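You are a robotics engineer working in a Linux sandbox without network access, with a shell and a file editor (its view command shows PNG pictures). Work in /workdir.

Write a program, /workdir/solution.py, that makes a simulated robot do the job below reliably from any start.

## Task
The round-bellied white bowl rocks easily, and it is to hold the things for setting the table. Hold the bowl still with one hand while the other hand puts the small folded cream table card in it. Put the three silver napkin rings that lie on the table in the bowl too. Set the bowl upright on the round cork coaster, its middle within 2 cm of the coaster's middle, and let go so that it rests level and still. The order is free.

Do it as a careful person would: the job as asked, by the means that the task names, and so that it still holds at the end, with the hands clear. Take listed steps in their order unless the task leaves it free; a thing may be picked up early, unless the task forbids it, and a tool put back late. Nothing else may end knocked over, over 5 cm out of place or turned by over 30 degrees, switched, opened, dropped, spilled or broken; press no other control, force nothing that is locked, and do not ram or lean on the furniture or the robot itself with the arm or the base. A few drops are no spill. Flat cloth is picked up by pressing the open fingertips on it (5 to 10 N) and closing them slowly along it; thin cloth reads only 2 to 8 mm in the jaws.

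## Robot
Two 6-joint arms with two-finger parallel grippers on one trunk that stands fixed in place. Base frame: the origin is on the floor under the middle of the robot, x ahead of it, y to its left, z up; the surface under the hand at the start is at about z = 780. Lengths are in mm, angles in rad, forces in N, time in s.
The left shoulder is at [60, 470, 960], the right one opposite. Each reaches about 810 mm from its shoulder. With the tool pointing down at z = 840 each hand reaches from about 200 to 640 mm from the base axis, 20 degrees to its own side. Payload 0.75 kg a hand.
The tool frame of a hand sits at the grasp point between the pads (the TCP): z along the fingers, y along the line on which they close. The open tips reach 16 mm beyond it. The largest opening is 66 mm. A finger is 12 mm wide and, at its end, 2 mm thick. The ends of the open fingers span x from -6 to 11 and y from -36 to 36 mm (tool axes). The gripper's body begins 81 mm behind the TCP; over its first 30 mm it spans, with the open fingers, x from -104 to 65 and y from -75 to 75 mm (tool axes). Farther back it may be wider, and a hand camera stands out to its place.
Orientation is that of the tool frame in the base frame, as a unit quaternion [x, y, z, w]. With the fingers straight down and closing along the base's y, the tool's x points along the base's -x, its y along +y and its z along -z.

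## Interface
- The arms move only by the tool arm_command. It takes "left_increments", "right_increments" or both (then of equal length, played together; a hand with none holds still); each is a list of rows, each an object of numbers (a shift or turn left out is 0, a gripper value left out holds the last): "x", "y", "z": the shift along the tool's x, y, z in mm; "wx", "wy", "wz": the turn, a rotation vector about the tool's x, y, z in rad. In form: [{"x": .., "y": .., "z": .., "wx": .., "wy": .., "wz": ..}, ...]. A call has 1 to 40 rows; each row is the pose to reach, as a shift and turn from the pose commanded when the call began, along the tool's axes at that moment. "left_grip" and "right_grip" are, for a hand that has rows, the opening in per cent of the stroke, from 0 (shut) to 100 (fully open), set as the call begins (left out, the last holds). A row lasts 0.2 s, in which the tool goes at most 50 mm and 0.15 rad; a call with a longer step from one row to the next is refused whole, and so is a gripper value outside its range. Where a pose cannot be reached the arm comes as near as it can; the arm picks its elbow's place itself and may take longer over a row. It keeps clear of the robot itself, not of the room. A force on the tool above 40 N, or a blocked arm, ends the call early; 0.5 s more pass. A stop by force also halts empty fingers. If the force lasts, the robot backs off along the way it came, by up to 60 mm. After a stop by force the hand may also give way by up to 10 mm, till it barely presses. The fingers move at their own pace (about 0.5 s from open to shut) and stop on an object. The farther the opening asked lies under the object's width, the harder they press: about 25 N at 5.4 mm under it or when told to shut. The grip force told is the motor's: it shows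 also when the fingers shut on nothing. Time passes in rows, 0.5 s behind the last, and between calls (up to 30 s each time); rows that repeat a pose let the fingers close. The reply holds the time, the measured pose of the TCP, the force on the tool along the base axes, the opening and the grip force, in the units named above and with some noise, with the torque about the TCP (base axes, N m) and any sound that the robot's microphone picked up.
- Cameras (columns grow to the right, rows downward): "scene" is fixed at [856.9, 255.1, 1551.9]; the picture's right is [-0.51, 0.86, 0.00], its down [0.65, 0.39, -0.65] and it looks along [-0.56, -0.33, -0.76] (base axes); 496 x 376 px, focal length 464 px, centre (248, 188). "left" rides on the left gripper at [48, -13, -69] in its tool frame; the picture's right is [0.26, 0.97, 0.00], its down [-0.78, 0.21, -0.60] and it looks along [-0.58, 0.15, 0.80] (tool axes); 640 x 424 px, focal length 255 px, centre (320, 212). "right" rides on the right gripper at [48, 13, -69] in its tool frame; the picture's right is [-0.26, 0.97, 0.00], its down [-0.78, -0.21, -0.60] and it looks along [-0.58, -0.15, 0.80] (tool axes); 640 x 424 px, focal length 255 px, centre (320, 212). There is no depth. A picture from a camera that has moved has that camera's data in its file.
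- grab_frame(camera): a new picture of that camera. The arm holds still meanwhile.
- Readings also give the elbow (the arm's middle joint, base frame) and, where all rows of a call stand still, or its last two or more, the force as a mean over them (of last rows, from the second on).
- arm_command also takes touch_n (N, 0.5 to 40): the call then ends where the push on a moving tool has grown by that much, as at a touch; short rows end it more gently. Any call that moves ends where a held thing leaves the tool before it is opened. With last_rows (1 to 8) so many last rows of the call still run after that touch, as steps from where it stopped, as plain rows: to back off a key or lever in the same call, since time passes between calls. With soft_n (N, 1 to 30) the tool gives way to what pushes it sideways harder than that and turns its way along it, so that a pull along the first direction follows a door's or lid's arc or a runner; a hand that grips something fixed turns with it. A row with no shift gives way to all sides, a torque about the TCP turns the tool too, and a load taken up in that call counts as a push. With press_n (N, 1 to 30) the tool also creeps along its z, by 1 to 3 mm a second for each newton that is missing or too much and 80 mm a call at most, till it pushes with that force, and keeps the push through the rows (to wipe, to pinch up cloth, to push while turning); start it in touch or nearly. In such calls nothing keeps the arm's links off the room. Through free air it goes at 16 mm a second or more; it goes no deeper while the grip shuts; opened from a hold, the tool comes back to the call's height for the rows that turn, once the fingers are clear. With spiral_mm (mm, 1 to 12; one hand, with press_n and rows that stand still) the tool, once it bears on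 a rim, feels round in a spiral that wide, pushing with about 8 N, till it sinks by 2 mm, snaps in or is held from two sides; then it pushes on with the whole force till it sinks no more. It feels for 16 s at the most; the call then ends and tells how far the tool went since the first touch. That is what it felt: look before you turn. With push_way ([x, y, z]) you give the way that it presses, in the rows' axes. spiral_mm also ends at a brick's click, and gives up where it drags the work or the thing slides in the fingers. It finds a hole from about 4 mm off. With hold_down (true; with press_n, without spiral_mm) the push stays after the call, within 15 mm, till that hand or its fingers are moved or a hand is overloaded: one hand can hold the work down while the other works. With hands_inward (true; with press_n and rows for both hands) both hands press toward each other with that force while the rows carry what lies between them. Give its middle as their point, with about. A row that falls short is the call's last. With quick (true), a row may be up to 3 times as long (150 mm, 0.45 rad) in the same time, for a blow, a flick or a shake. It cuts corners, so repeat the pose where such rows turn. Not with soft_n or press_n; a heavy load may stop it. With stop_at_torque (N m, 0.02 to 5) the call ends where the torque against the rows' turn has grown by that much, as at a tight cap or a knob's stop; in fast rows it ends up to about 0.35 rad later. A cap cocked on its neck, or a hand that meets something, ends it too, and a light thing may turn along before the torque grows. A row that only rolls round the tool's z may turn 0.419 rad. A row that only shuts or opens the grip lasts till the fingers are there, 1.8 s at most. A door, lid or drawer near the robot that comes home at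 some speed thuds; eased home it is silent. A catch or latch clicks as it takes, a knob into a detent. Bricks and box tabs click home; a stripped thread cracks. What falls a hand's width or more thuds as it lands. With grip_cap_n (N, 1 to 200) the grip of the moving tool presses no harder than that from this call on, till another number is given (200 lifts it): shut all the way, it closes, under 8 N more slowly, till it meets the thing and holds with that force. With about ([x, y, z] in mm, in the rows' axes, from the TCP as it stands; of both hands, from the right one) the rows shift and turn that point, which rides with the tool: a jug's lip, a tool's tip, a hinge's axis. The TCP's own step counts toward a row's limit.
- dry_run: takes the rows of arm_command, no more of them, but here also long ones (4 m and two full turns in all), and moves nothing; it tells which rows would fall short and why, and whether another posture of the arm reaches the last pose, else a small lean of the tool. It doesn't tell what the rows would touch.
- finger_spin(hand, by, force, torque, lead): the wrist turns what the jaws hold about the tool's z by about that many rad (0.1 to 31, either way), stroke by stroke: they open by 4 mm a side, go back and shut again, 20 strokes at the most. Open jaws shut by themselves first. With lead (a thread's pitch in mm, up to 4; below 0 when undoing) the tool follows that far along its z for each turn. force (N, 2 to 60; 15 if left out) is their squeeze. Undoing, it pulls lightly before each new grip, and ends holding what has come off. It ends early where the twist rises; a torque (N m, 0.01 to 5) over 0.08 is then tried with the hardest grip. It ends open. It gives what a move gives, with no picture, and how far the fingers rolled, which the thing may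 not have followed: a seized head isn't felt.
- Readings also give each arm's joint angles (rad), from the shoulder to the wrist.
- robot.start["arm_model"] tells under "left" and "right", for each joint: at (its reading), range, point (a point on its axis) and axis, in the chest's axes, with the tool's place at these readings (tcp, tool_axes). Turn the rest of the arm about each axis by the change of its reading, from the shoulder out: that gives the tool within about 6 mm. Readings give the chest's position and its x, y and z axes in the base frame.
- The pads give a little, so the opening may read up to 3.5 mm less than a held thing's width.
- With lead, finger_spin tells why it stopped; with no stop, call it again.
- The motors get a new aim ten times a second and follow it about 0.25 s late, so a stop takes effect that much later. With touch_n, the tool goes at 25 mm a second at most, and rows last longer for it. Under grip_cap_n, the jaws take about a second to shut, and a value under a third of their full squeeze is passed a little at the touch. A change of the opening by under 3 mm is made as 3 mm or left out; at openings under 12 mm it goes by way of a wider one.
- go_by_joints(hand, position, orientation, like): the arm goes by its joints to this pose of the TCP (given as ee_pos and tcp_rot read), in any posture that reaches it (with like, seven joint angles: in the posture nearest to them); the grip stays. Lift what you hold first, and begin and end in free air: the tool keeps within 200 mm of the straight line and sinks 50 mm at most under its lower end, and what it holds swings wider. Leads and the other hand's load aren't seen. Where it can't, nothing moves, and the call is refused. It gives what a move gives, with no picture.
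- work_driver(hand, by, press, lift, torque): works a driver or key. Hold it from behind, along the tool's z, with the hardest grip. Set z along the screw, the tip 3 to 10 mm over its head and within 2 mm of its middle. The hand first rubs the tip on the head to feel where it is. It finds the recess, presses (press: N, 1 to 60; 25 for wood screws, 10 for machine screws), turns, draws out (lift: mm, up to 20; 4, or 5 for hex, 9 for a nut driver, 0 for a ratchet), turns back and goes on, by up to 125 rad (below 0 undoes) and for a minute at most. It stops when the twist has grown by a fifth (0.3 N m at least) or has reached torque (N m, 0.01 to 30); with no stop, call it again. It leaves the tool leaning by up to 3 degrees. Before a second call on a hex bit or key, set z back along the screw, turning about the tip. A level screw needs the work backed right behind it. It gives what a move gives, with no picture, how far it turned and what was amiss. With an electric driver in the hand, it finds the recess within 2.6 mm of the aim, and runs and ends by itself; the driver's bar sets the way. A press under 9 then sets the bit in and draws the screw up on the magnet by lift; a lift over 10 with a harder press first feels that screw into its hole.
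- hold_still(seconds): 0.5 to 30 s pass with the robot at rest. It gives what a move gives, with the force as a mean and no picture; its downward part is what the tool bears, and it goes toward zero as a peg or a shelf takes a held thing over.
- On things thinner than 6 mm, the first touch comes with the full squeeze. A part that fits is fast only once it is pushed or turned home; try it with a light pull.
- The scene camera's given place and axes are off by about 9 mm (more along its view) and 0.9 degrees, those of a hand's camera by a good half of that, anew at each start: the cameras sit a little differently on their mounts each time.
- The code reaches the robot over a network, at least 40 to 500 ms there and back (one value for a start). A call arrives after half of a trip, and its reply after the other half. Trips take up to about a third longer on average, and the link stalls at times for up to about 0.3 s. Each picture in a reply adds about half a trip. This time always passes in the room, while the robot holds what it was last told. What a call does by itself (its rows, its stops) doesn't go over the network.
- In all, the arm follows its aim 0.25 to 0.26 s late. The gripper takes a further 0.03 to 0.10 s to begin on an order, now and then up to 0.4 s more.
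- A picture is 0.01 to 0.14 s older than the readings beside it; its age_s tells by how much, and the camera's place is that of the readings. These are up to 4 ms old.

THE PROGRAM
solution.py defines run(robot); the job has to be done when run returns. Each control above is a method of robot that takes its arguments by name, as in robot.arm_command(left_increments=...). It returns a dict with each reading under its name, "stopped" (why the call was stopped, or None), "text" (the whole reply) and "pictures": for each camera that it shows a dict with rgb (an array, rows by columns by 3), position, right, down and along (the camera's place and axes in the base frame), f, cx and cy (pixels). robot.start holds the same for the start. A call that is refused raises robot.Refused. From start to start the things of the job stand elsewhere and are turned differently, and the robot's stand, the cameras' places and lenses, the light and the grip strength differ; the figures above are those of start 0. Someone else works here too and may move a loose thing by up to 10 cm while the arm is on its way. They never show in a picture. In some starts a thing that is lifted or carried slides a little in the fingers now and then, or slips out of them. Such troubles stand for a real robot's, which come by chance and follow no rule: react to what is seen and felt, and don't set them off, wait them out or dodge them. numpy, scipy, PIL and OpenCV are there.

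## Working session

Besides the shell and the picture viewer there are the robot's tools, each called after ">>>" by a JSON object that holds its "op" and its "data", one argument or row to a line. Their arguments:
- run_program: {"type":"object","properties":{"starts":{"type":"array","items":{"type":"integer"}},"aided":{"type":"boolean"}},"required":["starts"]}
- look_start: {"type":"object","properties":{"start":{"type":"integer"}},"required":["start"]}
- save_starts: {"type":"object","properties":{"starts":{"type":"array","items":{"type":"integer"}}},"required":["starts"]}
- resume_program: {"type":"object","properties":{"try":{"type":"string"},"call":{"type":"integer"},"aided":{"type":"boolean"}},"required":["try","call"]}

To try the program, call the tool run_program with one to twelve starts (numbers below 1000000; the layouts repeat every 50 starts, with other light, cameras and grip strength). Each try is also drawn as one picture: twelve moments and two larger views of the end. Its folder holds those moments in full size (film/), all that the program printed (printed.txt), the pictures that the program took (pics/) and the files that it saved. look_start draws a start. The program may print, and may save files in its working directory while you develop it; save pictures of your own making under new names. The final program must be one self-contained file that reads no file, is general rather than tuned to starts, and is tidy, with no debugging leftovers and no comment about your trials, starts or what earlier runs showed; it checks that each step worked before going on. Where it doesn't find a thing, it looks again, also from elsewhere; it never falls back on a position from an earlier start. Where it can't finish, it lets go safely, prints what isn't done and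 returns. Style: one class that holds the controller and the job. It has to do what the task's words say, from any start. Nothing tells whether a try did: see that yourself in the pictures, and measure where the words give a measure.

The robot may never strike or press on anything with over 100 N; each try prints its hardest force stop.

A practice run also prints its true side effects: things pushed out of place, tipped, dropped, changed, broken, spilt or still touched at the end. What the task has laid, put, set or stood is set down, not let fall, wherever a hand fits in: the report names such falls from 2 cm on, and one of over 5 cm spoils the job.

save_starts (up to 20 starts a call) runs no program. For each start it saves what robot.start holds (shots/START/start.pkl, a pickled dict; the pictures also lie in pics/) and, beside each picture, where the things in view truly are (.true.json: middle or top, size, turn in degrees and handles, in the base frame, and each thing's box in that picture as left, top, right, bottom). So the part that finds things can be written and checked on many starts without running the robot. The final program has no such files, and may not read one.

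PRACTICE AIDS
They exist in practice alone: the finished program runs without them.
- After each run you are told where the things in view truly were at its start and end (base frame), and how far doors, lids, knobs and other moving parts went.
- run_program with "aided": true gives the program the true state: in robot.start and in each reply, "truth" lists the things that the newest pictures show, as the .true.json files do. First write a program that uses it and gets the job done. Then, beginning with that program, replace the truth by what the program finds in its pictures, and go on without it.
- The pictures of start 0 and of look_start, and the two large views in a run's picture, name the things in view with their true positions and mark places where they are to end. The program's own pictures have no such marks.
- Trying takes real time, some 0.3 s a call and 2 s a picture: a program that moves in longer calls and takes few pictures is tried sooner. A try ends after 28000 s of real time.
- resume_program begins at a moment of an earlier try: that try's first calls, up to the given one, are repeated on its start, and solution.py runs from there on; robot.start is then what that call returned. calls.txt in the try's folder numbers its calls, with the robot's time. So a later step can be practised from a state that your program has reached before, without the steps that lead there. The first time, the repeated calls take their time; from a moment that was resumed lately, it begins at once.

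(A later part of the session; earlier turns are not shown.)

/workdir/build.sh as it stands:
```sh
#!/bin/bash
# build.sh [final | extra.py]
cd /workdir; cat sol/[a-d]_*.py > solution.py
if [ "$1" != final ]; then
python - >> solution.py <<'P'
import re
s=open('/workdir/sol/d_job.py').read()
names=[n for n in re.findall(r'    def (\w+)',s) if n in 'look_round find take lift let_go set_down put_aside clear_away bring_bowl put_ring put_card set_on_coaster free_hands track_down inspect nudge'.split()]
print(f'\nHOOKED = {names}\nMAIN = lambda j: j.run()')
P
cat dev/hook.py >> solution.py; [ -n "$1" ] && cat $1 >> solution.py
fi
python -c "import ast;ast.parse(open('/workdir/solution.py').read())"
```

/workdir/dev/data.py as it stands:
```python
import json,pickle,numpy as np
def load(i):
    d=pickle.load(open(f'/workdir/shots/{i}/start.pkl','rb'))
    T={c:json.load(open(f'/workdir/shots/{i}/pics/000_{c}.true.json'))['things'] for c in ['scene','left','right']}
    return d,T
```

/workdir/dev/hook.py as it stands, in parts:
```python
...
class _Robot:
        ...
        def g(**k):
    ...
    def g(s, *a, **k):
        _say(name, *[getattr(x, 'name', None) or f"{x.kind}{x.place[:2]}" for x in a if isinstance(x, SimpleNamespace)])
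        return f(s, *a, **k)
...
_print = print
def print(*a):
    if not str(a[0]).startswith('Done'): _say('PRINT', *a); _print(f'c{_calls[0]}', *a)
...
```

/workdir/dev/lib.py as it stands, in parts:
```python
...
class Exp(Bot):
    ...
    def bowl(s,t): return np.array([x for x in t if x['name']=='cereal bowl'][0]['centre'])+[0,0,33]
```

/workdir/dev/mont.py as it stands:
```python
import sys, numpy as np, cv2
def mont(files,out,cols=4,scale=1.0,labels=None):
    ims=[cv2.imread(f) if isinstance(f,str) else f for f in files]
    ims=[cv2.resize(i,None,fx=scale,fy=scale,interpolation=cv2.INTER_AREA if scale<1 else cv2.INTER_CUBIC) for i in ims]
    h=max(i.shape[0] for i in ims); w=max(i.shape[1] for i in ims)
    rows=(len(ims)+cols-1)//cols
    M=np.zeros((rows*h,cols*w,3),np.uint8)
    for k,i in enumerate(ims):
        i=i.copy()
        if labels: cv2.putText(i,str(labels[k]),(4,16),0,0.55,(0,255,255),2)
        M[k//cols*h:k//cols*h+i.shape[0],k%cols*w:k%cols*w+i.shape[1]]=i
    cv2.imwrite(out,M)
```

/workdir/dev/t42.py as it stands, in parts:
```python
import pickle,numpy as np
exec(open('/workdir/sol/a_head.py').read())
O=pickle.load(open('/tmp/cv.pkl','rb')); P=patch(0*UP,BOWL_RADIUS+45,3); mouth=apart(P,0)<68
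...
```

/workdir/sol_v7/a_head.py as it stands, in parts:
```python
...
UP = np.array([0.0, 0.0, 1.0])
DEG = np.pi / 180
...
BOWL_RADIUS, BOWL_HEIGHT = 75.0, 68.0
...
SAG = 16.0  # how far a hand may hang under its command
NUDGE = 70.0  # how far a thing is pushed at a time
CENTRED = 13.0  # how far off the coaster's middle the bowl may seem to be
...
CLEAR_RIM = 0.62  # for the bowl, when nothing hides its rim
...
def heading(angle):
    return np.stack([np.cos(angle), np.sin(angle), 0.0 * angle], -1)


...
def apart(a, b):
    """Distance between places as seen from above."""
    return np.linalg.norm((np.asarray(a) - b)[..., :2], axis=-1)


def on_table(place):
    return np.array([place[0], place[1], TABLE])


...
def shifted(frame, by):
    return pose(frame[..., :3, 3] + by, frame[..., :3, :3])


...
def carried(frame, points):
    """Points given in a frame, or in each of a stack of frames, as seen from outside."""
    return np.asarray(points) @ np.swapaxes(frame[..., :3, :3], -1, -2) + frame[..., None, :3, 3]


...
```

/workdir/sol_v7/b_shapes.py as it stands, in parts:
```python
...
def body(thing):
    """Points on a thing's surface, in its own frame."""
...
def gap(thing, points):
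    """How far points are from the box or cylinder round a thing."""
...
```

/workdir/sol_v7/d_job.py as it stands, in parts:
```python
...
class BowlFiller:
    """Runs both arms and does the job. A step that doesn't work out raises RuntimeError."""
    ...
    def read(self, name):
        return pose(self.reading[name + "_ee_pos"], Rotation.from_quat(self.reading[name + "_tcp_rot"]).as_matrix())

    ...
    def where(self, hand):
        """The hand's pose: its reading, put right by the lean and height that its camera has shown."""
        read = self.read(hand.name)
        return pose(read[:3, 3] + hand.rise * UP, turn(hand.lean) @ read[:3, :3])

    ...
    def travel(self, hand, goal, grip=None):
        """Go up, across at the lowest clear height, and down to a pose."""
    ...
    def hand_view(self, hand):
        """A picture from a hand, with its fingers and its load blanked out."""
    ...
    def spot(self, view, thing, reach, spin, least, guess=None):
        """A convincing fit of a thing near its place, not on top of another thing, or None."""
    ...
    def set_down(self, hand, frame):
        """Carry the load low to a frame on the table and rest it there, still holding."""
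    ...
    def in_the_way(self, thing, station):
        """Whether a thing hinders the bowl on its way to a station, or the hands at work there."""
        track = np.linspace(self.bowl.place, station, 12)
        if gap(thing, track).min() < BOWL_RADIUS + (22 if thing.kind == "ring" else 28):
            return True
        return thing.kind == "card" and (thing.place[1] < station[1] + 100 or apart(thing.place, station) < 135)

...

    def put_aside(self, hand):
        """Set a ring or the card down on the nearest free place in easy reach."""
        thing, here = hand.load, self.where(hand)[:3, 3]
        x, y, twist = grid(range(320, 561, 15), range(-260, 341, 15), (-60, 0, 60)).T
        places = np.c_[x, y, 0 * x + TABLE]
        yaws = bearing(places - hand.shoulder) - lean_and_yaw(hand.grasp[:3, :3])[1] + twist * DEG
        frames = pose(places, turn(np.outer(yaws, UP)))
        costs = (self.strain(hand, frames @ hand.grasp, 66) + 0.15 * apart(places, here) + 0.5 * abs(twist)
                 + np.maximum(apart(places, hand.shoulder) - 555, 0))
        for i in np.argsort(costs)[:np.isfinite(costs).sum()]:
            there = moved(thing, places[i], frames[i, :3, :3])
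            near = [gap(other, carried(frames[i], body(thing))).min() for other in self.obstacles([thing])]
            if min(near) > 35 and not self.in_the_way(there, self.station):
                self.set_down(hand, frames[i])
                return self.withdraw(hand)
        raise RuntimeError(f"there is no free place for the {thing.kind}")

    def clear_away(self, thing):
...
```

>>> {"op": "run_program", "data": {
  "starts": [200,201,202,203,204,205,206,207,208,209,210,211]
}}

```text
start 200: the program ran to its end; ended at 307 s after 177 calls; force stops 0; side effects: none; picture: runs/062_start200/film.png
truly, at the start (base frame, mm): cereal bowl middle [498.0, -91.0, 814.0], turned 91.0 degrees; table card middle [304.0, 31.0, 808.0], turned 145.0 degrees; bowl top [498.0, -91.0, 788.0], turned 91.0 degrees; napkin ring middle [541.0, 108.0, 794.0], turned -109.0 degrees; napkin ring middle [277.0, 144.0, 794.0], turned 110.0 degrees; napkin ring middle [441.0, 264.0, 794.0], turned -17.0 degrees; coaster top [451.0, -318.0, 786.0], turned -117.0 degrees; coaster middle [451.0, -318.0, 783.0], turned -117.0 degrees; tall coverless book middle [743.0, -128.0, 864.0], turned 0.0 degrees; glue-stained coverless book middle [741.0, -160.0, 860.0], turned 0.0 degrees; short pale coverless book middle [743.0, -99.0, 854.0], turned 0.0 degrees; short tan coverless book middle [742.0, -66.0, 853.0], turned 0.0 degrees; thin coverless book middle [743.0, -189.0, 865.0], turned 0.0 degrees; medium white pumpkin middle [645.0, 365.0, 833.0], turned -172.0 degrees
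truly, at the end (base frame, mm): cereal bowl middle [454.0, -316.0, 820.0], turned 113.0 degrees; table card middle [445.0, -314.0, 848.0], turned 116.0 degrees; bowl top [454.0, -316.0, 794.0], turned 113.0 degrees; napkin ring middle [461.0, -291.0, 821.0], turned 160.0 degrees; napkin ring middle [485.0, -332.0, 826.0], turned 147.0 degrees; napkin ring middle [443.0, -317.0, 808.0], turned 30.0 degrees; coaster top [451.0, -318.0, 786.0], turned -117.0 degrees; coaster middle [451.0, -318.0, 783.0], turned -117.0 degrees; medium white pumpkin middle [645.0, 365.0, 833.0], turned -172.0 degrees
Mishap: the card is not where it was.
Mishap: the card slipped out of the left hand.
Done: the filled bowl stands on the coaster.

start 201: the program ran to its end; ended at 207 s after 126 calls; force stops 0; side effects: none; picture: runs/062_start201/film.png
truly, at the start (base frame, mm): cereal bowl middle [518.0, -103.0, 814.0], turned -125.0 degrees; table card middle [351.0, 98.0, 808.0], turned -166.0 degrees; bowl top [518.0, -103.0, 788.0], turned -125.0 degrees; napkin ring middle [451.0, 77.0, 794.0], turned 135.0 degrees; napkin ring middle [455.0, 279.0, 794.0], turned -114.0 degrees; napkin ring middle [459.0, 208.0, 794.0], turned -85.0 degrees; coaster top [530.0, -354.0, 786.0], turned 175.0 degrees; lighter gas slider middle [639.0, -671.0, 802.0], slid to 0.0 (shut 0.0, open 12.0); green candle lighter middle [725.0, -677.0, 790.0], turned 0.0 degrees; brass candle snuffer middle [696.0, -755.0, 798.0], turned 0.0 degrees
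truly, at the end (base frame, mm): cereal bowl middle [531.0, -357.0, 820.0], turned -149.0 degrees; table card middle [521.0, -350.0, 845.0], turned -127.0 degrees; bowl top [531.0, -357.0, 794.0], turned -149.0 degrees; napkin ring middle [566.0, -355.0, 828.0], turned 128.0 degrees; napkin ring middle [532.0, -393.0, 827.0], turned -154.0 degrees; napkin ring middle [523.0, -348.0, 808.0], turned -51.0 degrees; coaster top [530.0, -354.0, 786.0], turned 175.0 degrees; coaster middle [530.0, -354.0, 783.0], turned 175.0 degrees
truly, parts that move: lighter gas slider slides from 0 (shut) to 12 (open) mm: 0 at the start, 0 to 0 on the way, 0 at the end; lighter trigger slides from 0 (shut) to 9 (open) mm: -0 at the start, -0 to -0 on the way, -0 at the end
Done: the filled bowl stands on the coaster.

start 202: the program ran to its end; ended at 214 s after 131 calls; force stops 0; side effects: none; picture: runs/062_start202/film.png
truly, at the start (base frame, mm): cereal bowl middle [427.0, -31.0, 814.0], turned -30.0 degrees; table card middle [281.0, 140.0, 808.0], turned 15.0 degrees; bowl top [427.0, -31.0, 788.0], turned -30.0 degrees; napkin ring middle [413.0, 209.0, 794.0], turned -51.0 degrees; napkin ring middle [305.0, 357.0, 794.0], turned 121.0 degrees; napkin ring middle [520.0, 177.0, 794.0], turned 33.0 degrees; coaster top [512.0, -292.0, 786.0], turned 55.0 degrees; coaster middle [512.0, -292.0, 783.0], turned 55.0 degrees
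truly, at the end (base frame, mm): cereal bowl middle [509.0, -291.0, 820.0], turned -64.0 degrees; table card middle [496.0, -290.0, 846.0], turned 86.0 degrees; bowl top [509.0, -291.0, 794.0], turned -64.0 degrees; napkin ring middle [532.0, -317.0, 826.0], turned -83.0 degrees; napkin ring middle [498.0, -286.0, 808.0], turned 150.0 degrees; napkin ring middle [525.0, -269.0, 822.0], turned -78.0 degrees; coaster top [512.0, -292.0, 786.0], turned 55.0 degrees; coaster middle [512.0, -292.0, 783.0], turned 55.0 degrees; green candle lighter middle [675.0, -627.0, 790.0], turned 0.0 degrees
truly, parts that move: lighter gas slider slides from 0 (shut) to 12 (open) mm: 0 at the start, 0 to 0 on the way, 0 at the end; lighter trigger slides from 0 (shut) to 9 (open) mm: -0 at the start, -0 to -0 on the way, -0 at the end
Mishap: the bowl is not where it was.
Done: the filled bowl stands on the coaster.

start 203: the program ran to its end; ended at 249 s after 149 calls; force stops 0; side effects: none; picture: runs/062_start203/film.png
truly, at the start (base frame, mm): cereal bowl middle [486.0, -186.0, 814.0], turned -152.0 degrees; table card middle [459.0, 96.0, 808.0], turned -175.0 degrees; bowl top [486.0, -186.0, 788.0], turned -152.0 degrees; napkin ring middle [468.0, -9.0, 794.0], turned -174.0 degrees; napkin ring middle [414.0, 189.0, 794.0], turned -52.0 degrees; napkin ring middle [556.0, 191.0, 794.0], turned -167.0 degrees; coaster top [481.0, -371.0, 786.0], turned 84.0 degrees; dark carved bookend middle [739.0, 74.0, 878.0], turned -180.0 degrees; coaster middle [481.0, -371.0, 783.0], turned 84.0 degrees
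truly, at the end (base frame, mm): cereal bowl middle [482.0, -369.0, 820.0], turned -157.0 degrees; table card middle [469.0, -372.0, 846.0], turned 100.0 degrees; bowl top [482.0, -369.0, 794.0], turned -157.0 degrees; napkin ring middle [470.0, -369.0, 808.0], turned 151.0 degrees; napkin ring middle [509.0, -393.0, 828.0], turned -41.0 degrees; napkin ring middle [506.0, -342.0, 829.0], turned 94.0 degrees; coaster top [481.0, -371.0, 786.0], turned 84.0 degrees; coaster middle [481.0, -371.0, 783.0], turned 84.0 degrees; medium white pumpkin middle [645.0, 365.0, 833.0], turned -172.0 degrees
Done: the filled bowl stands on the coaster.

start 204: the program ran to its end; ended at 207 s after 122 calls; force stops 0; side effects: none; picture: runs/062_start204/film.png
truly, at the start (base frame, mm): cereal bowl middle [496.0, -108.0, 814.0], turned -152.0 degrees; table card middle [329.0, 149.0, 808.0], turned 178.0 degrees; bowl top [496.0, -108.0, 788.0], turned -152.0 degrees; napkin ring middle [616.0, 60.0, 794.0], turned 172.0 degrees; napkin ring middle [343.0, 271.0, 794.0], turned 176.0 degrees; napkin ring middle [431.0, 256.0, 794.0], turned -145.0 degrees; coaster top [572.0, -281.0, 786.0], turned -171.0 degrees; coaster middle [572.0, -281.0, 783.0], turned -171.0 degrees
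truly, at the end (base frame, mm): cereal bowl middle [572.0, -282.0, 820.0], turned 140.0 degrees; table card middle [565.0, -272.0, 845.0], turned 31.0 degrees; bowl top [572.0, -282.0, 794.0], turned 140.0 degrees; napkin ring middle [605.0, -295.0, 827.0], turned 16.0 degrees; napkin ring middle [560.0, -316.0, 826.0], turned 98.0 degrees; napkin ring middle [568.0, -270.0, 808.0], turned -174.0 degrees; coaster top [572.0, -281.0, 786.0], turned -171.0 degrees; coaster middle [572.0, -281.0, 783.0], turned -171.0 degrees
truly, parts that move: lighter gas slider slides from 0 (shut) to 12 (open) mm: 0 at the start, 0 to 0 on the way, 0 at the end
Done: the filled bowl stands on the coaster.

start 205: the program ran to its end; ended at 293 s after 175 calls; force stops 0; side effects: none; picture: runs/062_start205/film.png
truly, at the start (base frame, mm): cereal bowl middle [398.0, -122.0, 814.0], turned 60.0 degrees; table card middle [412.0, 41.0, 808.0], turned -14.0 degrees; bowl top [398.0, -122.0, 788.0], turned 60.0 degrees; napkin ring middle [574.0, -20.0, 794.0], turned 152.0 degrees; napkin ring middle [314.0, 179.0, 794.0], turned -140.0 degrees; napkin ring middle [555.0, 272.0, 794.0], turned 162.0 degrees; coaster top [410.0, -423.0, 786.0], turned 91.0 degrees; coaster middle [410.0, -423.0, 783.0], turned 91.0 degrees
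truly, at the end (base frame, mm): cereal bowl middle [412.0, -423.0, 820.0], turned -11.0 degrees; table card middle [400.0, -423.0, 844.0], turned -90.0 degrees; bowl top [412.0, -423.0, 794.0], turned -11.0 degrees; napkin ring middle [437.0, -447.0, 830.0], turned -122.0 degrees; napkin ring middle [400.0, -424.0, 808.0], turned -97.0 degrees; napkin ring middle [437.0, -398.0, 826.0], turned 54.0 degrees; coaster top [410.0, -423.0, 786.0], turned 90.0 degrees; coaster middle [410.0, -423.0, 783.0], turned 90.0 degrees
Mishap: the card is not where it was.
Mishap: the card slipped out of the left hand.
Done: the filled bowl stands on the coaster.

start 206: the program ran to its end; ended at 228 s after 135 calls; force stops 0; side effects: none; picture: runs/062_start206/film.png
truly, at the start (base frame, mm): cereal bowl middle [347.0, -179.0, 814.0], turned 60.0 degrees; table card middle [398.0, 19.0, 808.0], turned -178.0 degrees; bowl top [347.0, -179.0, 788.0], turned 60.0 degrees; napkin ring middle [523.0, -107.0, 794.0], turned -57.0 degrees; napkin ring middle [332.0, 155.0, 794.0], turned 97.0 degrees; napkin ring middle [406.0, 209.0, 794.0], turned 99.0 degrees; coaster top [295.0, -368.0, 786.0], turned -62.0 degrees; coaster middle [295.0, -368.0, 783.0], turned -62.0 degrees; dark carved bookend middle [739.0, 74.0, 878.0], turned -180.0 degrees
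truly, at the end (base frame, mm): cereal bowl middle [292.0, -362.0, 820.0], turned 21.0 degrees; table card middle [279.0, -364.0, 845.0], turned 97.0 degrees; napkin ring middle [316.0, -337.0, 828.0], turned -50.0 degrees; napkin ring middle [316.0, -386.0, 825.0], turned 93.0 degrees; napkin ring middle [278.0, -359.0, 810.0], turned 127.0 degrees; coaster middle [295.0, -367.0, 783.0], turned -62.0 degrees
Done: the filled bowl stands on the coaster.

start 207: the program ran to its end; ended at 295 s after 182 calls; force stops 0; side effects: none; picture: runs/062_start207/film.png
truly, at the start (base frame, mm): cereal bowl middle [453.0, -124.0, 814.0], turned 13.0 degrees; table card middle [288.0, 31.0, 808.0], turned -172.0 degrees; bowl top [453.0, -124.0, 788.0], turned 13.0 degrees; napkin ring middle [583.0, 8.0, 794.0], turned -84.0 degrees; napkin ring middle [289.0, 127.0, 794.0], turned -97.0 degrees; napkin ring middle [403.0, 233.0, 794.0], turned -138.0 degrees; coaster top [456.0, -326.0, 786.0], turned -64.0 degrees; coaster middle [456.0, -326.0, 783.0], turned -64.0 degrees
truly, at the end (base frame, mm): cereal bowl middle [455.0, -330.0, 820.0], turned -1.0 degrees; table card middle [443.0, -334.0, 846.0], turned -70.0 degrees; bowl top [455.0, -330.0, 794.0], turned -1.0 degrees; napkin ring middle [462.0, -303.0, 822.0], turned -180.0 degrees; napkin ring middle [486.0, -346.0, 826.0], turned -131.0 degrees; napkin ring middle [443.0, -328.0, 808.0], turned -50.0 degrees; coaster top [456.0, -326.0, 786.0], turned -64.0 degrees; coaster middle [456.0, -326.0, 783.0], turned -64.0 degrees; medium white pumpkin middle [645.0, 365.0, 833.0], turned -172.0 degrees; shed antler middle [591.0, 662.0, 861.0], turned 84.0 degrees
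Mishap: the ring is not where it was.
Mishap: the ring slipped out of the left hand.
Mishap: the card slipped out of the left hand.
Done: the filled bowl stands on the coaster.

start 208: the program ran to its end; ended at 587 s after 343 calls; force stops 0; side effects: bowl tipped; picture: runs/062_start208/film.png
truly, at the start (base frame, mm): cereal bowl middle [468.0, -156.0, 814.0], turned 0.0 degrees; table card middle [394.0, 46.0, 808.0], turned -13.0 degrees; bowl top [468.0, -156.0, 788.0], turned 0.0 degrees; napkin ring middle [505.0, -24.0, 794.0], turned -78.0 degrees; napkin ring middle [366.0, 216.0, 794.0], turned -55.0 degrees; napkin ring middle [604.0, 131.0, 794.0], turned 147.0 degrees; coaster top [373.0, -335.0, 786.0], turned 55.0 degrees; coaster middle [373.0, -335.0, 783.0], turned 55.0 degrees
truly, at the end (base frame, mm): cereal bowl middle [372.0, -182.0, 828.0], turned 6.0 degrees; table card middle [430.0, 98.0, 808.0], turned -44.0 degrees; bowl top [391.0, -185.0, 811.0], turned 6.0 degrees; napkin ring middle [342.0, -179.0, 803.0], turned -76.0 degrees; napkin ring middle [366.0, 216.0, 794.0], turned -55.0 degrees; napkin ring middle [604.0, 131.0, 794.0], turned 147.0 degrees; coaster top [373.0, -335.0, 786.0], turned 55.0 degrees; coaster middle [373.0, -335.0, 783.0], turned 55.0 degrees; shed antler middle [641.0, 662.0, 861.0], turned 84.0 degrees; medium white pumpkin middle [695.0, 365.0, 833.0], turned -172.0 degrees
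truly, parts that move: lighter gas slider slides from 0 (shut) to 12 (open) mm: 0 at the start, 0 to 0 on the way, 0 at the end
Mishap: the card slipped out of the left hand.
Mishap: the bowl is not where it was.
Mishap: the bowl is not where it was.
Mishap: the bowl is nowhere to be seen.
Mishap: the bowl is nowhere to be seen.
Mishap: the bowl is nowhere to be seen.
Mishap: the bowl is nowhere to be seen.
Mishap: the bowl is nowhere to be seen.
Mishap: the bowl is nowhere to be seen.
Not done: a ring is not in the bowl; a ring is not in the bowl; a ring is not in the bowl; a card is not in the bowl; the bowl was not seen on the middle of the coaster.

start 209: the program ran to its end; ended at 274 s after 161 calls; force stops 0; side effects: none; picture: runs/062_start209/film.png
truly, at the start (base frame, mm): cereal bowl middle [433.0, -160.0, 814.0], turned -68.0 degrees; table card middle [300.0, 4.0, 808.0], turned 31.0 degrees; bowl top [433.0, -160.0, 788.0], turned -68.0 degrees; napkin ring middle [518.0, 33.0, 794.0], turned 50.0 degrees; napkin ring middle [264.0, 97.0, 794.0], turned -12.0 degrees; napkin ring middle [353.0, 227.0, 794.0], turned 175.0 degrees; coaster top [361.0, -495.0, 786.0], turned 75.0 degrees; dark carved bookend middle [739.0, 74.0, 878.0], turned -180.0 degrees
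truly, at the end (base frame, mm): cereal bowl middle [363.0, -499.0, 820.0], turned -106.0 degrees; table card middle [350.0, -500.0, 845.0], turned -90.0 degrees; bowl top [363.0, -499.0, 794.0], turned -106.0 degrees; napkin ring middle [383.0, -479.0, 822.0], turned -47.0 degrees; napkin ring middle [382.0, -528.0, 826.0], turned 118.0 degrees; napkin ring middle [353.0, -493.0, 808.0], turned -142.0 degrees; coaster middle [361.0, -495.0, 783.0], turned 75.0 degrees
truly, parts that move: lighter gas slider slides from 0 (shut) to 12 (open) mm: 0 at the start, 0 to 0 on the way, 0 at the end
Mishap: the card is not where it was.
Done: the filled bowl stands on the coaster.

start 210: the program ran to its end; ended at 245 s after 149 calls; force stops 0; side effects: none; picture: runs/062_start210/film.png
truly, at the start (base frame, mm): cereal bowl middle [505.0, -23.0, 814.0], turned -96.0 degrees; table card middle [451.0, 169.0, 808.0], turned 27.0 degrees; bowl top [505.0, -23.0, 788.0], turned -96.0 degrees; napkin ring middle [571.0, 121.0, 794.0], turned -130.0 degrees; napkin ring middle [275.0, 352.0, 794.0], turned -42.0 degrees; napkin ring middle [280.0, 219.0, 794.0], turned 89.0 degrees; coaster top [502.0, -321.0, 786.0], turned 83.0 degrees; coaster middle [502.0, -321.0, 783.0], turned 83.0 degrees; medium white pumpkin middle [645.0, 465.0, 833.0], turned -172.0 degrees; thin coverless book middle [743.0, -89.0, 865.0], turned 0.0 degrees; glue-stained coverless book middle [741.0, -60.0, 860.0], turned 0.0 degrees; tall coverless book middle [743.0, -28.0, 864.0], turned 0.0 degrees; dark carved bookend middle [739.0, 174.0, 878.0], turned -180.0 degrees; short pale coverless book middle [743.0, 1.0, 854.0], turned 0.0 degrees; short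 tan coverless book middle [742.0, 34.0, 853.0], turned 0.0 degrees
truly, at the end (base frame, mm): cereal bowl middle [496.0, -324.0, 820.0], turned -79.0 degrees; table card middle [483.0, -327.0, 845.0], turned -82.0 degrees; bowl top [496.0, -324.0, 794.0], turned -79.0 degrees; napkin ring middle [484.0, -324.0, 808.0], turned -162.0 degrees; napkin ring middle [520.0, -298.0, 829.0], turned -52.0 degrees; napkin ring middle [523.0, -347.0, 827.0], turned 101.0 degrees; coaster top [502.0, -321.0, 786.0], turned 83.0 degrees; coaster middle [502.0, -321.0, 783.0], turned 83.0 degrees; medium white pumpkin middle [645.0, 465.0, 833.0], turned -172.0 degrees; lighter gas slider middle [589.0, -621.0, 802.0], slid to 0.0 (shut 0.0, open 12.0); green candle lighter middle [675.0, -627.0, 790.0], turned 0.0 degrees
truly, parts that move: lighter gas slider slides from 0 (shut) to 12 (open) mm: 0 at the start, 0 to 0 on the way, 0 at the end; lighter trigger slides from 0 (shut) to 9 (open) mm: -0 at the start, -0 to -0 on the way, -0 at the end
Mishap: the bowl is not where it was.
Mishap: the bowl slid in the right hand.
Done: the filled bowl stands on the coaster.

start 211: the program ran to its end; ended at 201 s after 133 calls; force stops 0; side effects: none; picture: runs/062_start211/film.png
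truly, at the start (base frame, mm): cereal bowl middle [412.0, -107.0, 814.0], turned -13.0 degrees; table card middle [300.0, 64.0, 808.0], turned -144.0 degrees; bowl top [412.0, -107.0, 788.0], turned -13.0 degrees; napkin ring middle [563.0, 4.0, 794.0], turned -35.0 degrees; napkin ring middle [291.0, 236.0, 794.0], turned 160.0 degrees; napkin ring middle [458.0, 212.0, 794.0], turned 45.0 degrees; coaster top [503.0, -388.0, 786.0], turned -97.0 degrees
truly, at the end (base frame, mm): cereal bowl middle [500.0, -389.0, 820.0], turned -46.0 degrees; table card middle [486.0, -390.0, 846.0], turned -89.0 degrees; bowl top [500.0, -389.0, 794.0], turned -46.0 degrees; napkin ring middle [525.0, -364.0, 830.0], turned -91.0 degrees; napkin ring middle [488.0, -387.0, 808.0], turned -159.0 degrees; napkin ring middle [523.0, -416.0, 827.0], turned 31.0 degrees; coaster top [503.0, -388.0, 786.0], turned -97.0 degrees; coaster middle [503.0, -388.0, 783.0], turned -97.0 degrees
truly, parts that move: lighter gas slider slides from 0 (shut) to 12 (open) mm: 0 at the start, 0 to 0 on the way, 0 at the end; lighter trigger slides from 0 (shut) to 9 (open) mm: -0 at the start, -0 to -0 on the way, -0 at the end
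Mishap: the bowl is not where it was.
Done: the filled bowl stands on the coaster.
```

```bash
cd /workdir; ls runs/062_start208/pics/*.png | head -32 | sed 's/.*\///; s/.png//' | tr '\n' ' '; sed -n 52,80p runs/062_start208/calls.txt | tr '\n' ';'
```

```text
000_left 000_right 000_scene 001_left 002_right 006_right 008_right 012_left 015_left 017_left 021_left 023_left 035_left 039_left 041_left 058_right 061_right 078_right 083_right 086_right 088_scene 090_right 096_left 100_right 102_right 105_right 107_right 111_right 115_right 118_right 120_scene 122_right 52 83.2 s arm_command;53 85.8 s arm_command;54 87.2 s arm_command;55 88.6 s arm_command;56 90.2 s arm_command;57 91.6 s arm_command;58 93.2 s arm_command;59 95.6 s arm_command;60 97.6 s arm_command;61 98.6 s arm_command;62 98.7 s grab_frame;63 100.5 s arm_command;64 102.7 s arm_command;65 104.5 s arm_command;66 104.5 s grab_frame;67 108.8 s arm_command;68 108.9 s grab_frame;69 113.9 s arm_command;70 114.0 s grab_frame;71 116.3 s arm_command;72 116.4 s grab_frame;73 119.3 s arm_command;74 120.3 s arm_command;75 123.3 s arm_command;76 124.6 s arm_command;77 124.7 s grab_frame;78 128.1 s arm_command;79 130.6 s arm_command;80 130.6 s grab_frame;
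```

View /workdir/runs/062_start208/film.png

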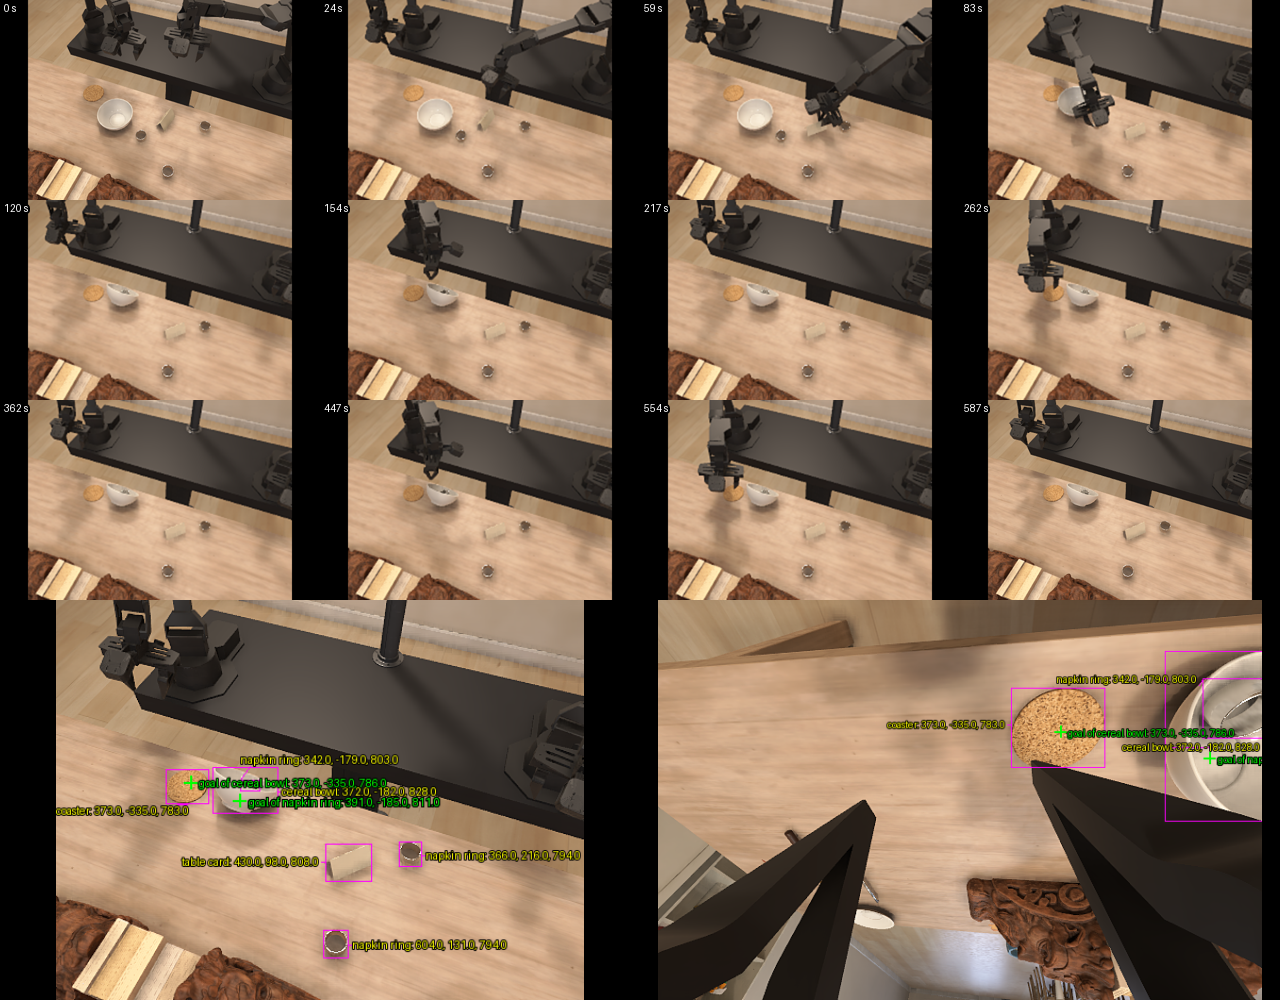

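```bash
cd /workdir && python - <<'P'
import sys,cv2,json,numpy as np,glob
sys.path.insert(0,'dev')
from mont import mont
ims=[];lab=[]
for n in '006_right 058_right 061_right 078_right 083_right'.split():
    p=f'runs/062_start208/pics/{n}'
    ims.append(cv2.imread(p+'.png')); lab.append(n); j=json.load(open(p+'.json')); print(n,j.get('position'))
f=sorted(glob.glob('runs/062_start208/film/*'))[3]; ims.append(cv2.resize(cv2.imread(f),(640,424))); lab.append(f[-10:])
mont(ims,'dev/m.png',3,.62,lab)
P
sed -n 36,62p runs/062_start208/calls.txt | sed 's/ s arm_command/a/; s/ s grab_frame/G/' | tr '\n' ';'
```

```text
006_right [391.6, -203.7, 1062.5]
058_right [431.7, -77.8, 945.3]
061_right [445.9, -67.3, 901.9]
078_right [458.8, -261.1, 990.3]
083_right [396.2, -197.5, 1047.4]
36 57.4a;37 59.0a;38 60.6a;39 62.4a;40 63.4a;41 65.4a;42 67.6a;43 70.5a;44 73.9a;45 74.9a;46 75.0G;47 76.7a;48 76.8G;49 78.4a;50 80.2a;51 81.7a;52 83.2a;53 85.8a;54 87.2a;55 88.6a;56 90.2a;57 91.6a;58 93.2a;59 95.6a;60 97.6a;61 98.6a;62 98.7G;
```

View /workdir/dev/m.png

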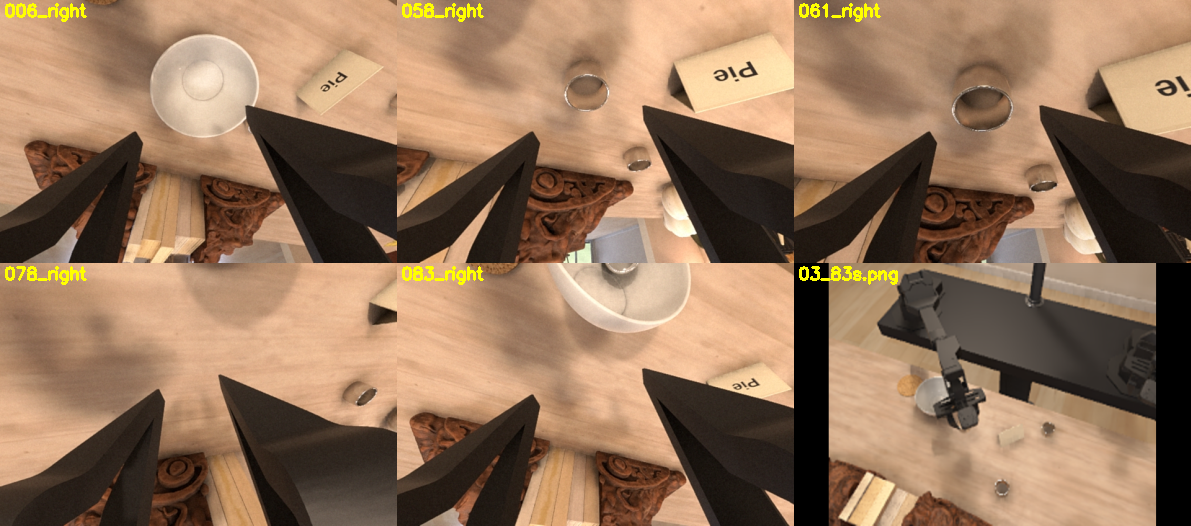

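```bash
cd /workdir && python - <<'P'
p='sol/d_job.py'
s=open(p).read()
old="""            if min(near) > 35 and not self.in_the_way(there, self.station):
                self.set_down(hand, frames[i])
"""
new="""            if min(near) > 35 and not self.in_the_way(there, self.station):
                if thing.kind == "ring" and self.taken_by_bowl(hand, frames[i]):
                    return self.put_aside(hand)
                self.set_down(hand, frames[i])
"""
assert old in s; s=s.replace(old,new)
old="""    def put_aside(self, hand):
"""
new='''    def taken_by_bowl(self, hand, frame):
        """Whether the bowl has been moved to where the load is to go. If it is that near, look from above."""
        points = carried(frame, body(hand.load))
        if gap(self.bowl, points).min() < MOVED_BY:
            self.travel(hand, shifted(frame @ hand.grasp, (BOWL_HEIGHT + 30) * UP))
            fit = self.spot(self.hand_view(hand), self.bowl, MOVED_BY + 20, 0.0, 0.3)
            if fit is not None and fit.quality > CLEAR_RIM and apart(fit.place, self.bowl.place) > 25:
                self.bowl.place, self.bowl.sure = on_table(fit.place), False
        return gap(self.bowl, points).min() < 25

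    def put_aside(self, hand):
'''
assert old in s; s=s.replace(old,new); open(p,'w').write(s)
p='sol/a_head.py'
s=open(p).read()
old="NUDGE = 70.0"
s=s.replace(old,"MOVED_BY = 100.0  # how far someone else may have moved a thing\n"+old); open(p,'w').write(s)
P
awk 'length>120' sol/*.py; sed -i 's/track_down inspect nudge/track_down inspect nudge taken_by_bowl/' build.sh; ./build.sh; timeout 560 python dev/mock.py "range(40)" 2>&1 | grep -E "r[LR][0-9]+>|Error|error" | cut -c1-70
```

```text
AttributeError: 'Mock' object has no attribute 'grab_frame'
```

```bash
cd /workdir && sed -i 's/^\(.*\)def sight(/\1def taken_by_bowl_(s,*a): pass\n&/' /dev/null; grep -n "sight\|hand_view\|class \|look_round" dev/mock.py | cut -c1-170
```

```text
6:class Mock:
7:    class Refused(Exception): pass
29:class J(BowlFiller):
36:    def sight(s,*a,**k): return Truesed: couldn't edit /dev/null: not a regular file
```

```bash
cd /workdir && sed -i '36a\    def hand_view(s,h): print("LOOK",end=" ")\n    def spot(s,*a,**k): return None' dev/mock.py && timeout 570 python dev/mock.py "range(40)" 2>&1 | grep -E "LOOK|r[LR][0-9]+>|Error|error" | cut -c1-100
```

```text
    def hand_view(s,h): print("LOOK",end=" ")
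TypeError: print() got an unexpected keyword argument 'end'
```

```bash
cd /workdir && sed -i 's/def hand_view(s,h): print("LOOK",end=" ")/def hand_view(s,h): __import__("sys").stdout.write("LOOK ")/' dev/mock.py && ./build.sh final && timeout 570 python dev/mock.py "range(40)" 2>&1 | grep -E "LOOK|r[LR][0-9]+>|Error|error" | cut -c1-100; ./build.sh
```

```text
LOOK 3 [360. -20.] rR14> bR1 rR0 rL1 rL5 bR4 cL35 | 88 25 clear_aw 586 0.47 put_asid
LOOK 13 [360. -20.] rL2> bR1 rL0 rL1 rL9 bR4 cL19 | 89 17 put_card 585 0.55 put_card
LOOK 15 [360. -20.] rR7> cL8> bR0 rR0 rL0 rL16 bR4 cL0 | 101 18 put_asid 585 0.38 put_asid
24 [360. -20.] cL3> bR1 rL5 rL6 rL47> rL0 bR4 cL0 | 101 24 put_asid 585 0.41 put_ring
28 [360. -20.] bR4 rL0 rL9 rL41> rL33 bR4 cL1 | 90 7 put_asid 571 0.33 put_ring
LOOK 29 [360. -20.] cL3> rR11> bR3 rR0 rL0 rL5 bR4 cL0 | 101 26 put_ring 585 0.41 put_ring
30 [360. -20.] bR2 rL0 rL5 rL44> rL7 bR4 cL3 | 90 14 put_asid 586 0.41 put_ring
33 [360. -20.] cL0> rR11> bR4 rR0 rL0 rL10 bR4 cL0 | 100 26 put_ring 585 0.39 put_asid
34 [360. -20.] cL3> bR0 rL3 rL5 rL45> rL32 bR4 cL5 | 103 9 put_asid 586 0.4 put_asid
37 [360. -20.] rL0> cL21> bR1 rL1 rL4 rL5 bR4 cL0 | 101 15 clear_aw 586 0.33 put_asid
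```

>>> {"op": "run_program", "data": {
  "starts": [208,213,215,229,233],
  "aided": true
}}

```text
start 208: the program ran to its end; ended at 272 s after 180 calls; force stops 0; side effects: none; picture: runs/063_start208/film.png
truly, at the start (base frame, mm): cereal bowl middle [468.0, -156.0, 814.0], turned 0.0 degrees; table card middle [394.0, 46.0, 808.0], turned -13.0 degrees; bowl top [468.0, -156.0, 788.0], turned 0.0 degrees; napkin ring middle [505.0, -24.0, 794.0], turned -78.0 degrees; napkin ring middle [366.0, 216.0, 794.0], turned -55.0 degrees; napkin ring middle [604.0, 131.0, 794.0], turned 147.0 degrees; coaster top [373.0, -335.0, 786.0], turned 55.0 degrees; coaster middle [373.0, -335.0, 783.0], turned 55.0 degrees
truly, at the end (base frame, mm): cereal bowl middle [379.0, -340.0, 820.0], turned -6.0 degrees; table card middle [367.0, -345.0, 846.0], turned -69.0 degrees; napkin ring middle [367.0, -341.0, 808.0], turned -107.0 degrees; napkin ring middle [409.0, -356.0, 827.0], turned -44.0 degrees; napkin ring middle [396.0, -308.0, 831.0], turned 50.0 degrees; coaster top [373.0, -335.0, 786.0], turned 55.0 degrees; coaster middle [373.0, -335.0, 783.0], turned 55.0 degrees
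c168 Mishap: the bowl slid in the right hand.

start 213: the program ran to its end; ended at 256 s after 164 calls; force stops 0; side effects: none; picture: runs/063_start213/film.png
truly, at the start (base frame, mm): cereal bowl middle [460.0, -106.0, 814.0], turned 32.0 degrees; table card middle [259.0, 84.0, 808.0], turned 79.0 degrees; bowl top [460.0, -106.0, 788.0], turned 32.0 degrees; napkin ring middle [340.0, 47.0, 794.0], turned 112.0 degrees; napkin ring middle [387.0, 157.0, 794.0], turned -59.0 degrees; napkin ring middle [486.0, 156.0, 794.0], turned -101.0 degrees; coaster top [440.0, -339.0, 786.0], turned 51.0 degrees; coaster middle [440.0, -339.0, 783.0], turned 51.0 degrees; thin coverless book middle [743.0, -139.0, 865.0], turned 0.0 degrees; glue-stained coverless book middle [741.0, -110.0, 860.0], turned 0.0 degrees; brown carved bookend middle [746.0, -273.0, 878.0], turned 0.0 degrees; tall coverless book middle [743.0, -78.0, 864.0], turned 0.0 degrees
truly, at the end (base frame, mm): cereal bowl middle [439.0, -339.0, 820.0], turned 33.0 degrees; table card middle [430.0, -336.0, 848.0], turned 114.0 degrees; bowl top [439.0, -339.0, 794.0], turned 33.0 degrees; napkin ring middle [451.0, -306.0, 829.0], turned 70.0 degrees; napkin ring middle [427.0, -342.0, 808.0], turned 6.0 degrees; napkin ring middle [471.0, -352.0, 828.0], turned -102.0 degrees; coaster top [440.0, -339.0, 786.0], turned 51.0 degrees; coaster middle [440.0, -339.0, 783.0], turned 51.0 degrees; medium white pumpkin middle [645.0, 415.0, 833.0], turned -172.0 degrees
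truly, parts that move: lighter gas slider slides from 0 (shut) to 12 (open) mm: 0 at the start, 0 to 0 on the way, 0 at the end

start 215: the program ran to its end; ended at 309 s after 191 calls; force stops 0; side effects: none; picture: runs/063_start215/film.png
truly, at the start (base frame, mm): cereal bowl middle [460.0, -270.0, 814.0], turned -98.0 degrees; table card middle [286.0, 40.0, 808.0], turned -158.0 degrees; bowl top [460.0, -270.0, 788.0], turned -98.0 degrees; napkin ring middle [514.0, -113.0, 794.0], turned 106.0 degrees; napkin ring middle [271.0, 195.0, 794.0], turned 81.0 degrees; napkin ring middle [455.0, 131.0, 794.0], turned -42.0 degrees; coaster top [367.0, -443.0, 786.0], turned 68.0 degrees; dark carved bookend middle [739.0, 74.0, 878.0], turned -180.0 degrees; coaster middle [367.0, -443.0, 783.0], turned 68.0 degrees; short tan coverless book middle [742.0, -66.0, 853.0], turned 0.0 degrees
truly, at the end (base frame, mm): cereal bowl middle [370.0, -443.0, 820.0], turned -117.0 degrees; table card middle [358.0, -446.0, 844.0], turned -78.0 degrees; bowl top [370.0, -443.0, 794.0], turned -117.0 degrees; napkin ring middle [394.0, -467.0, 826.0], turned -139.0 degrees; napkin ring middle [386.0, -421.0, 821.0], turned 104.0 degrees; napkin ring middle [358.0, -440.0, 808.0], turned 7.0 degrees; coaster middle [367.0, -443.0, 783.0], turned 67.0 degrees
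c134 Mishap: the card slipped out of the left hand.

start 229: the program ran to its end; ended at 257 s after 162 calls; force stops 0; side effects: none; picture: runs/063_start229/film.png
truly, at the start (base frame, mm): cereal bowl middle [512.0, -164.0, 814.0], turned -40.0 degrees; table card middle [330.0, -54.0, 808.0], turned 76.0 degrees; bowl top [512.0, -164.0, 788.0], turned -40.0 degrees; napkin ring middle [432.0, 2.0, 794.0], turned -170.0 degrees; napkin ring middle [351.0, 144.0, 794.0], turned 14.0 degrees; napkin ring middle [448.0, 237.0, 794.0], turned -101.0 degrees; coaster top [384.0, -424.0, 786.0], turned -19.0 degrees; coaster middle [384.0, -424.0, 783.0], turned -19.0 degrees; dark carved bookend middle [739.0, 74.0, 878.0], turned -180.0 degrees; medium white pumpkin middle [645.0, 365.0, 833.0], turned -172.0 degrees
truly, at the end (base frame, mm): cereal bowl middle [386.0, -425.0, 820.0], turned -27.0 degrees; table card middle [374.0, -427.0, 845.0], turned 102.0 degrees; bowl top [386.0, -425.0, 794.0], turned -27.0 degrees; napkin ring middle [375.0, -422.0, 808.0], turned 154.0 degrees; napkin ring middle [399.0, -402.0, 821.0], turned -69.0 degrees; napkin ring middle [412.0, -448.0, 825.0], turned -114.0 degrees; coaster top [384.0, -424.0, 786.0], turned -19.0 degrees; coaster middle [384.0, -424.0, 783.0], turned -19.0 degrees

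start 233: the program ran to its end; ended at 389 s after 207 calls; force stops 0; side effects: none; picture: runs/063_start233/film.png
truly, at the start (base frame, mm): cereal bowl middle [543.0, -222.0, 814.0], turned -22.0 degrees; table card middle [324.0, 7.0, 808.0], turned 115.0 degrees; bowl top [543.0, -222.0, 788.0], turned -22.0 degrees; napkin ring middle [473.0, -32.0, 794.0], turned 19.0 degrees; napkin ring middle [405.0, 191.0, 794.0], turned 177.0 degrees; napkin ring middle [498.0, 164.0, 794.0], turned 12.0 degrees; coaster top [383.0, -444.0, 786.0], turned 16.0 degrees; coaster middle [383.0, -444.0, 783.0], turned 16.0 degrees
truly, at the end (base frame, mm): cereal bowl middle [389.0, -449.0, 820.0], turned 19.0 degrees; table card middle [375.0, -446.0, 846.0], turned 79.0 degrees; napkin ring middle [377.0, -450.0, 808.0], turned -42.0 degrees; napkin ring middle [414.0, -426.0, 827.0], turned 121.0 degrees; napkin ring middle [412.0, -477.0, 828.0], turned 12.0 degrees; coaster top [383.0, -444.0, 786.0], turned 16.0 degrees; coaster middle [383.0, -444.0, 783.0], turned 16.0 degrees
c50 Mishap: the bowl is not where it was.
c128 Mishap: the ring slipped out of the left hand.
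c174 Mishap: the card slipped out of the left hand.
c194 Mishap: the bowl slid in the right hand.
```

```bash
cd /workdir && for d in runs/063_*; do echo "== ${d##*start}"; grep -v "cmd " $d/trace.txt | grep -A2 "taken_by" | cut -c1-130; done
```

```text
== 208
  62.8 c 38 taken_by_bowl right
  67.9 c 42     seek #11 bowl 120.0 q1.00 s0.46 [ 470. -155.  784.] d [3. 3. 4.] tilt [-0.  1.] 0.9s
  67.9 c 42 set_down right
== 213
  34.1 c 21 taken_by_bowl left
  36.1 c 23     seek #8 bowl 120.0 q0.56 s0.14 [ 445. -105.  779.] d [-12.  -0.  -1.] tilt [ 0. -0.] 0.9s
  36.1 c 23 set_down left
== 215
  33.5 c 21 taken_by_bowl right
  35.1 c 23     seek #8 bowl 120.0 q0.39 s0.11 [ 464. -268.  779.] d [ 7.  2. -1.] tilt [-0. -0.] 1.3s
  35.1 c 23 set_down right
== 229
  62.3 c 37 taken_by_bowl right
  65.1 c 39     seek #10 bowl 120.0 q0.94 s0.25 [ 513. -172.  784.] d [ 0. -8.  4.] tilt [1. 1.] 0.8s
  65.1 c 39 set_down right
== 233
  81.5 c 40 taken_by_bowl right
  81.5 c 40 set_down right
  88.0 c 43 let_go right
--
 123.6 c 62 taken_by_bowl right
 123.6 c 62 set_down right
 128.4 c 65 let_go right
```

```bash
cd /workdir && cat > dev/x_moved.py <<'P'
_pa=BowlFiller.put_aside; _once=[1]
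class _Got(Exception): pass
def _pa2(s,hand):
    if hand.load.kind=='ring' and _once:
        _once.pop(); real=s.bowl.place.copy(); res=[]
        def probe(h,f): raise _Got(f)
        s.taken_by_bowl=probe
        for th in np.arange(0,360,20)*DEG:
            s.bowl.place=real+95*heading(th)
            if apart(s.bowl.place,s.where(hand)[:3,3])<110: continue
            try: _pa(s,hand)
            except _Got as g: res.append((apart(g.args[0][:3,3],real),th))
            except RuntimeError: pass
        del s.taken_by_bowl
        d,th=min(res); s.bowl.place=real+95*heading(th); _print('falsified; spot is',round(d),'from the real bowl')
    return _pa(s,hand)
BowlFiller.put_aside=_pa2
P
./build.sh dev/x_moved.py
```

```text
(no output)
```

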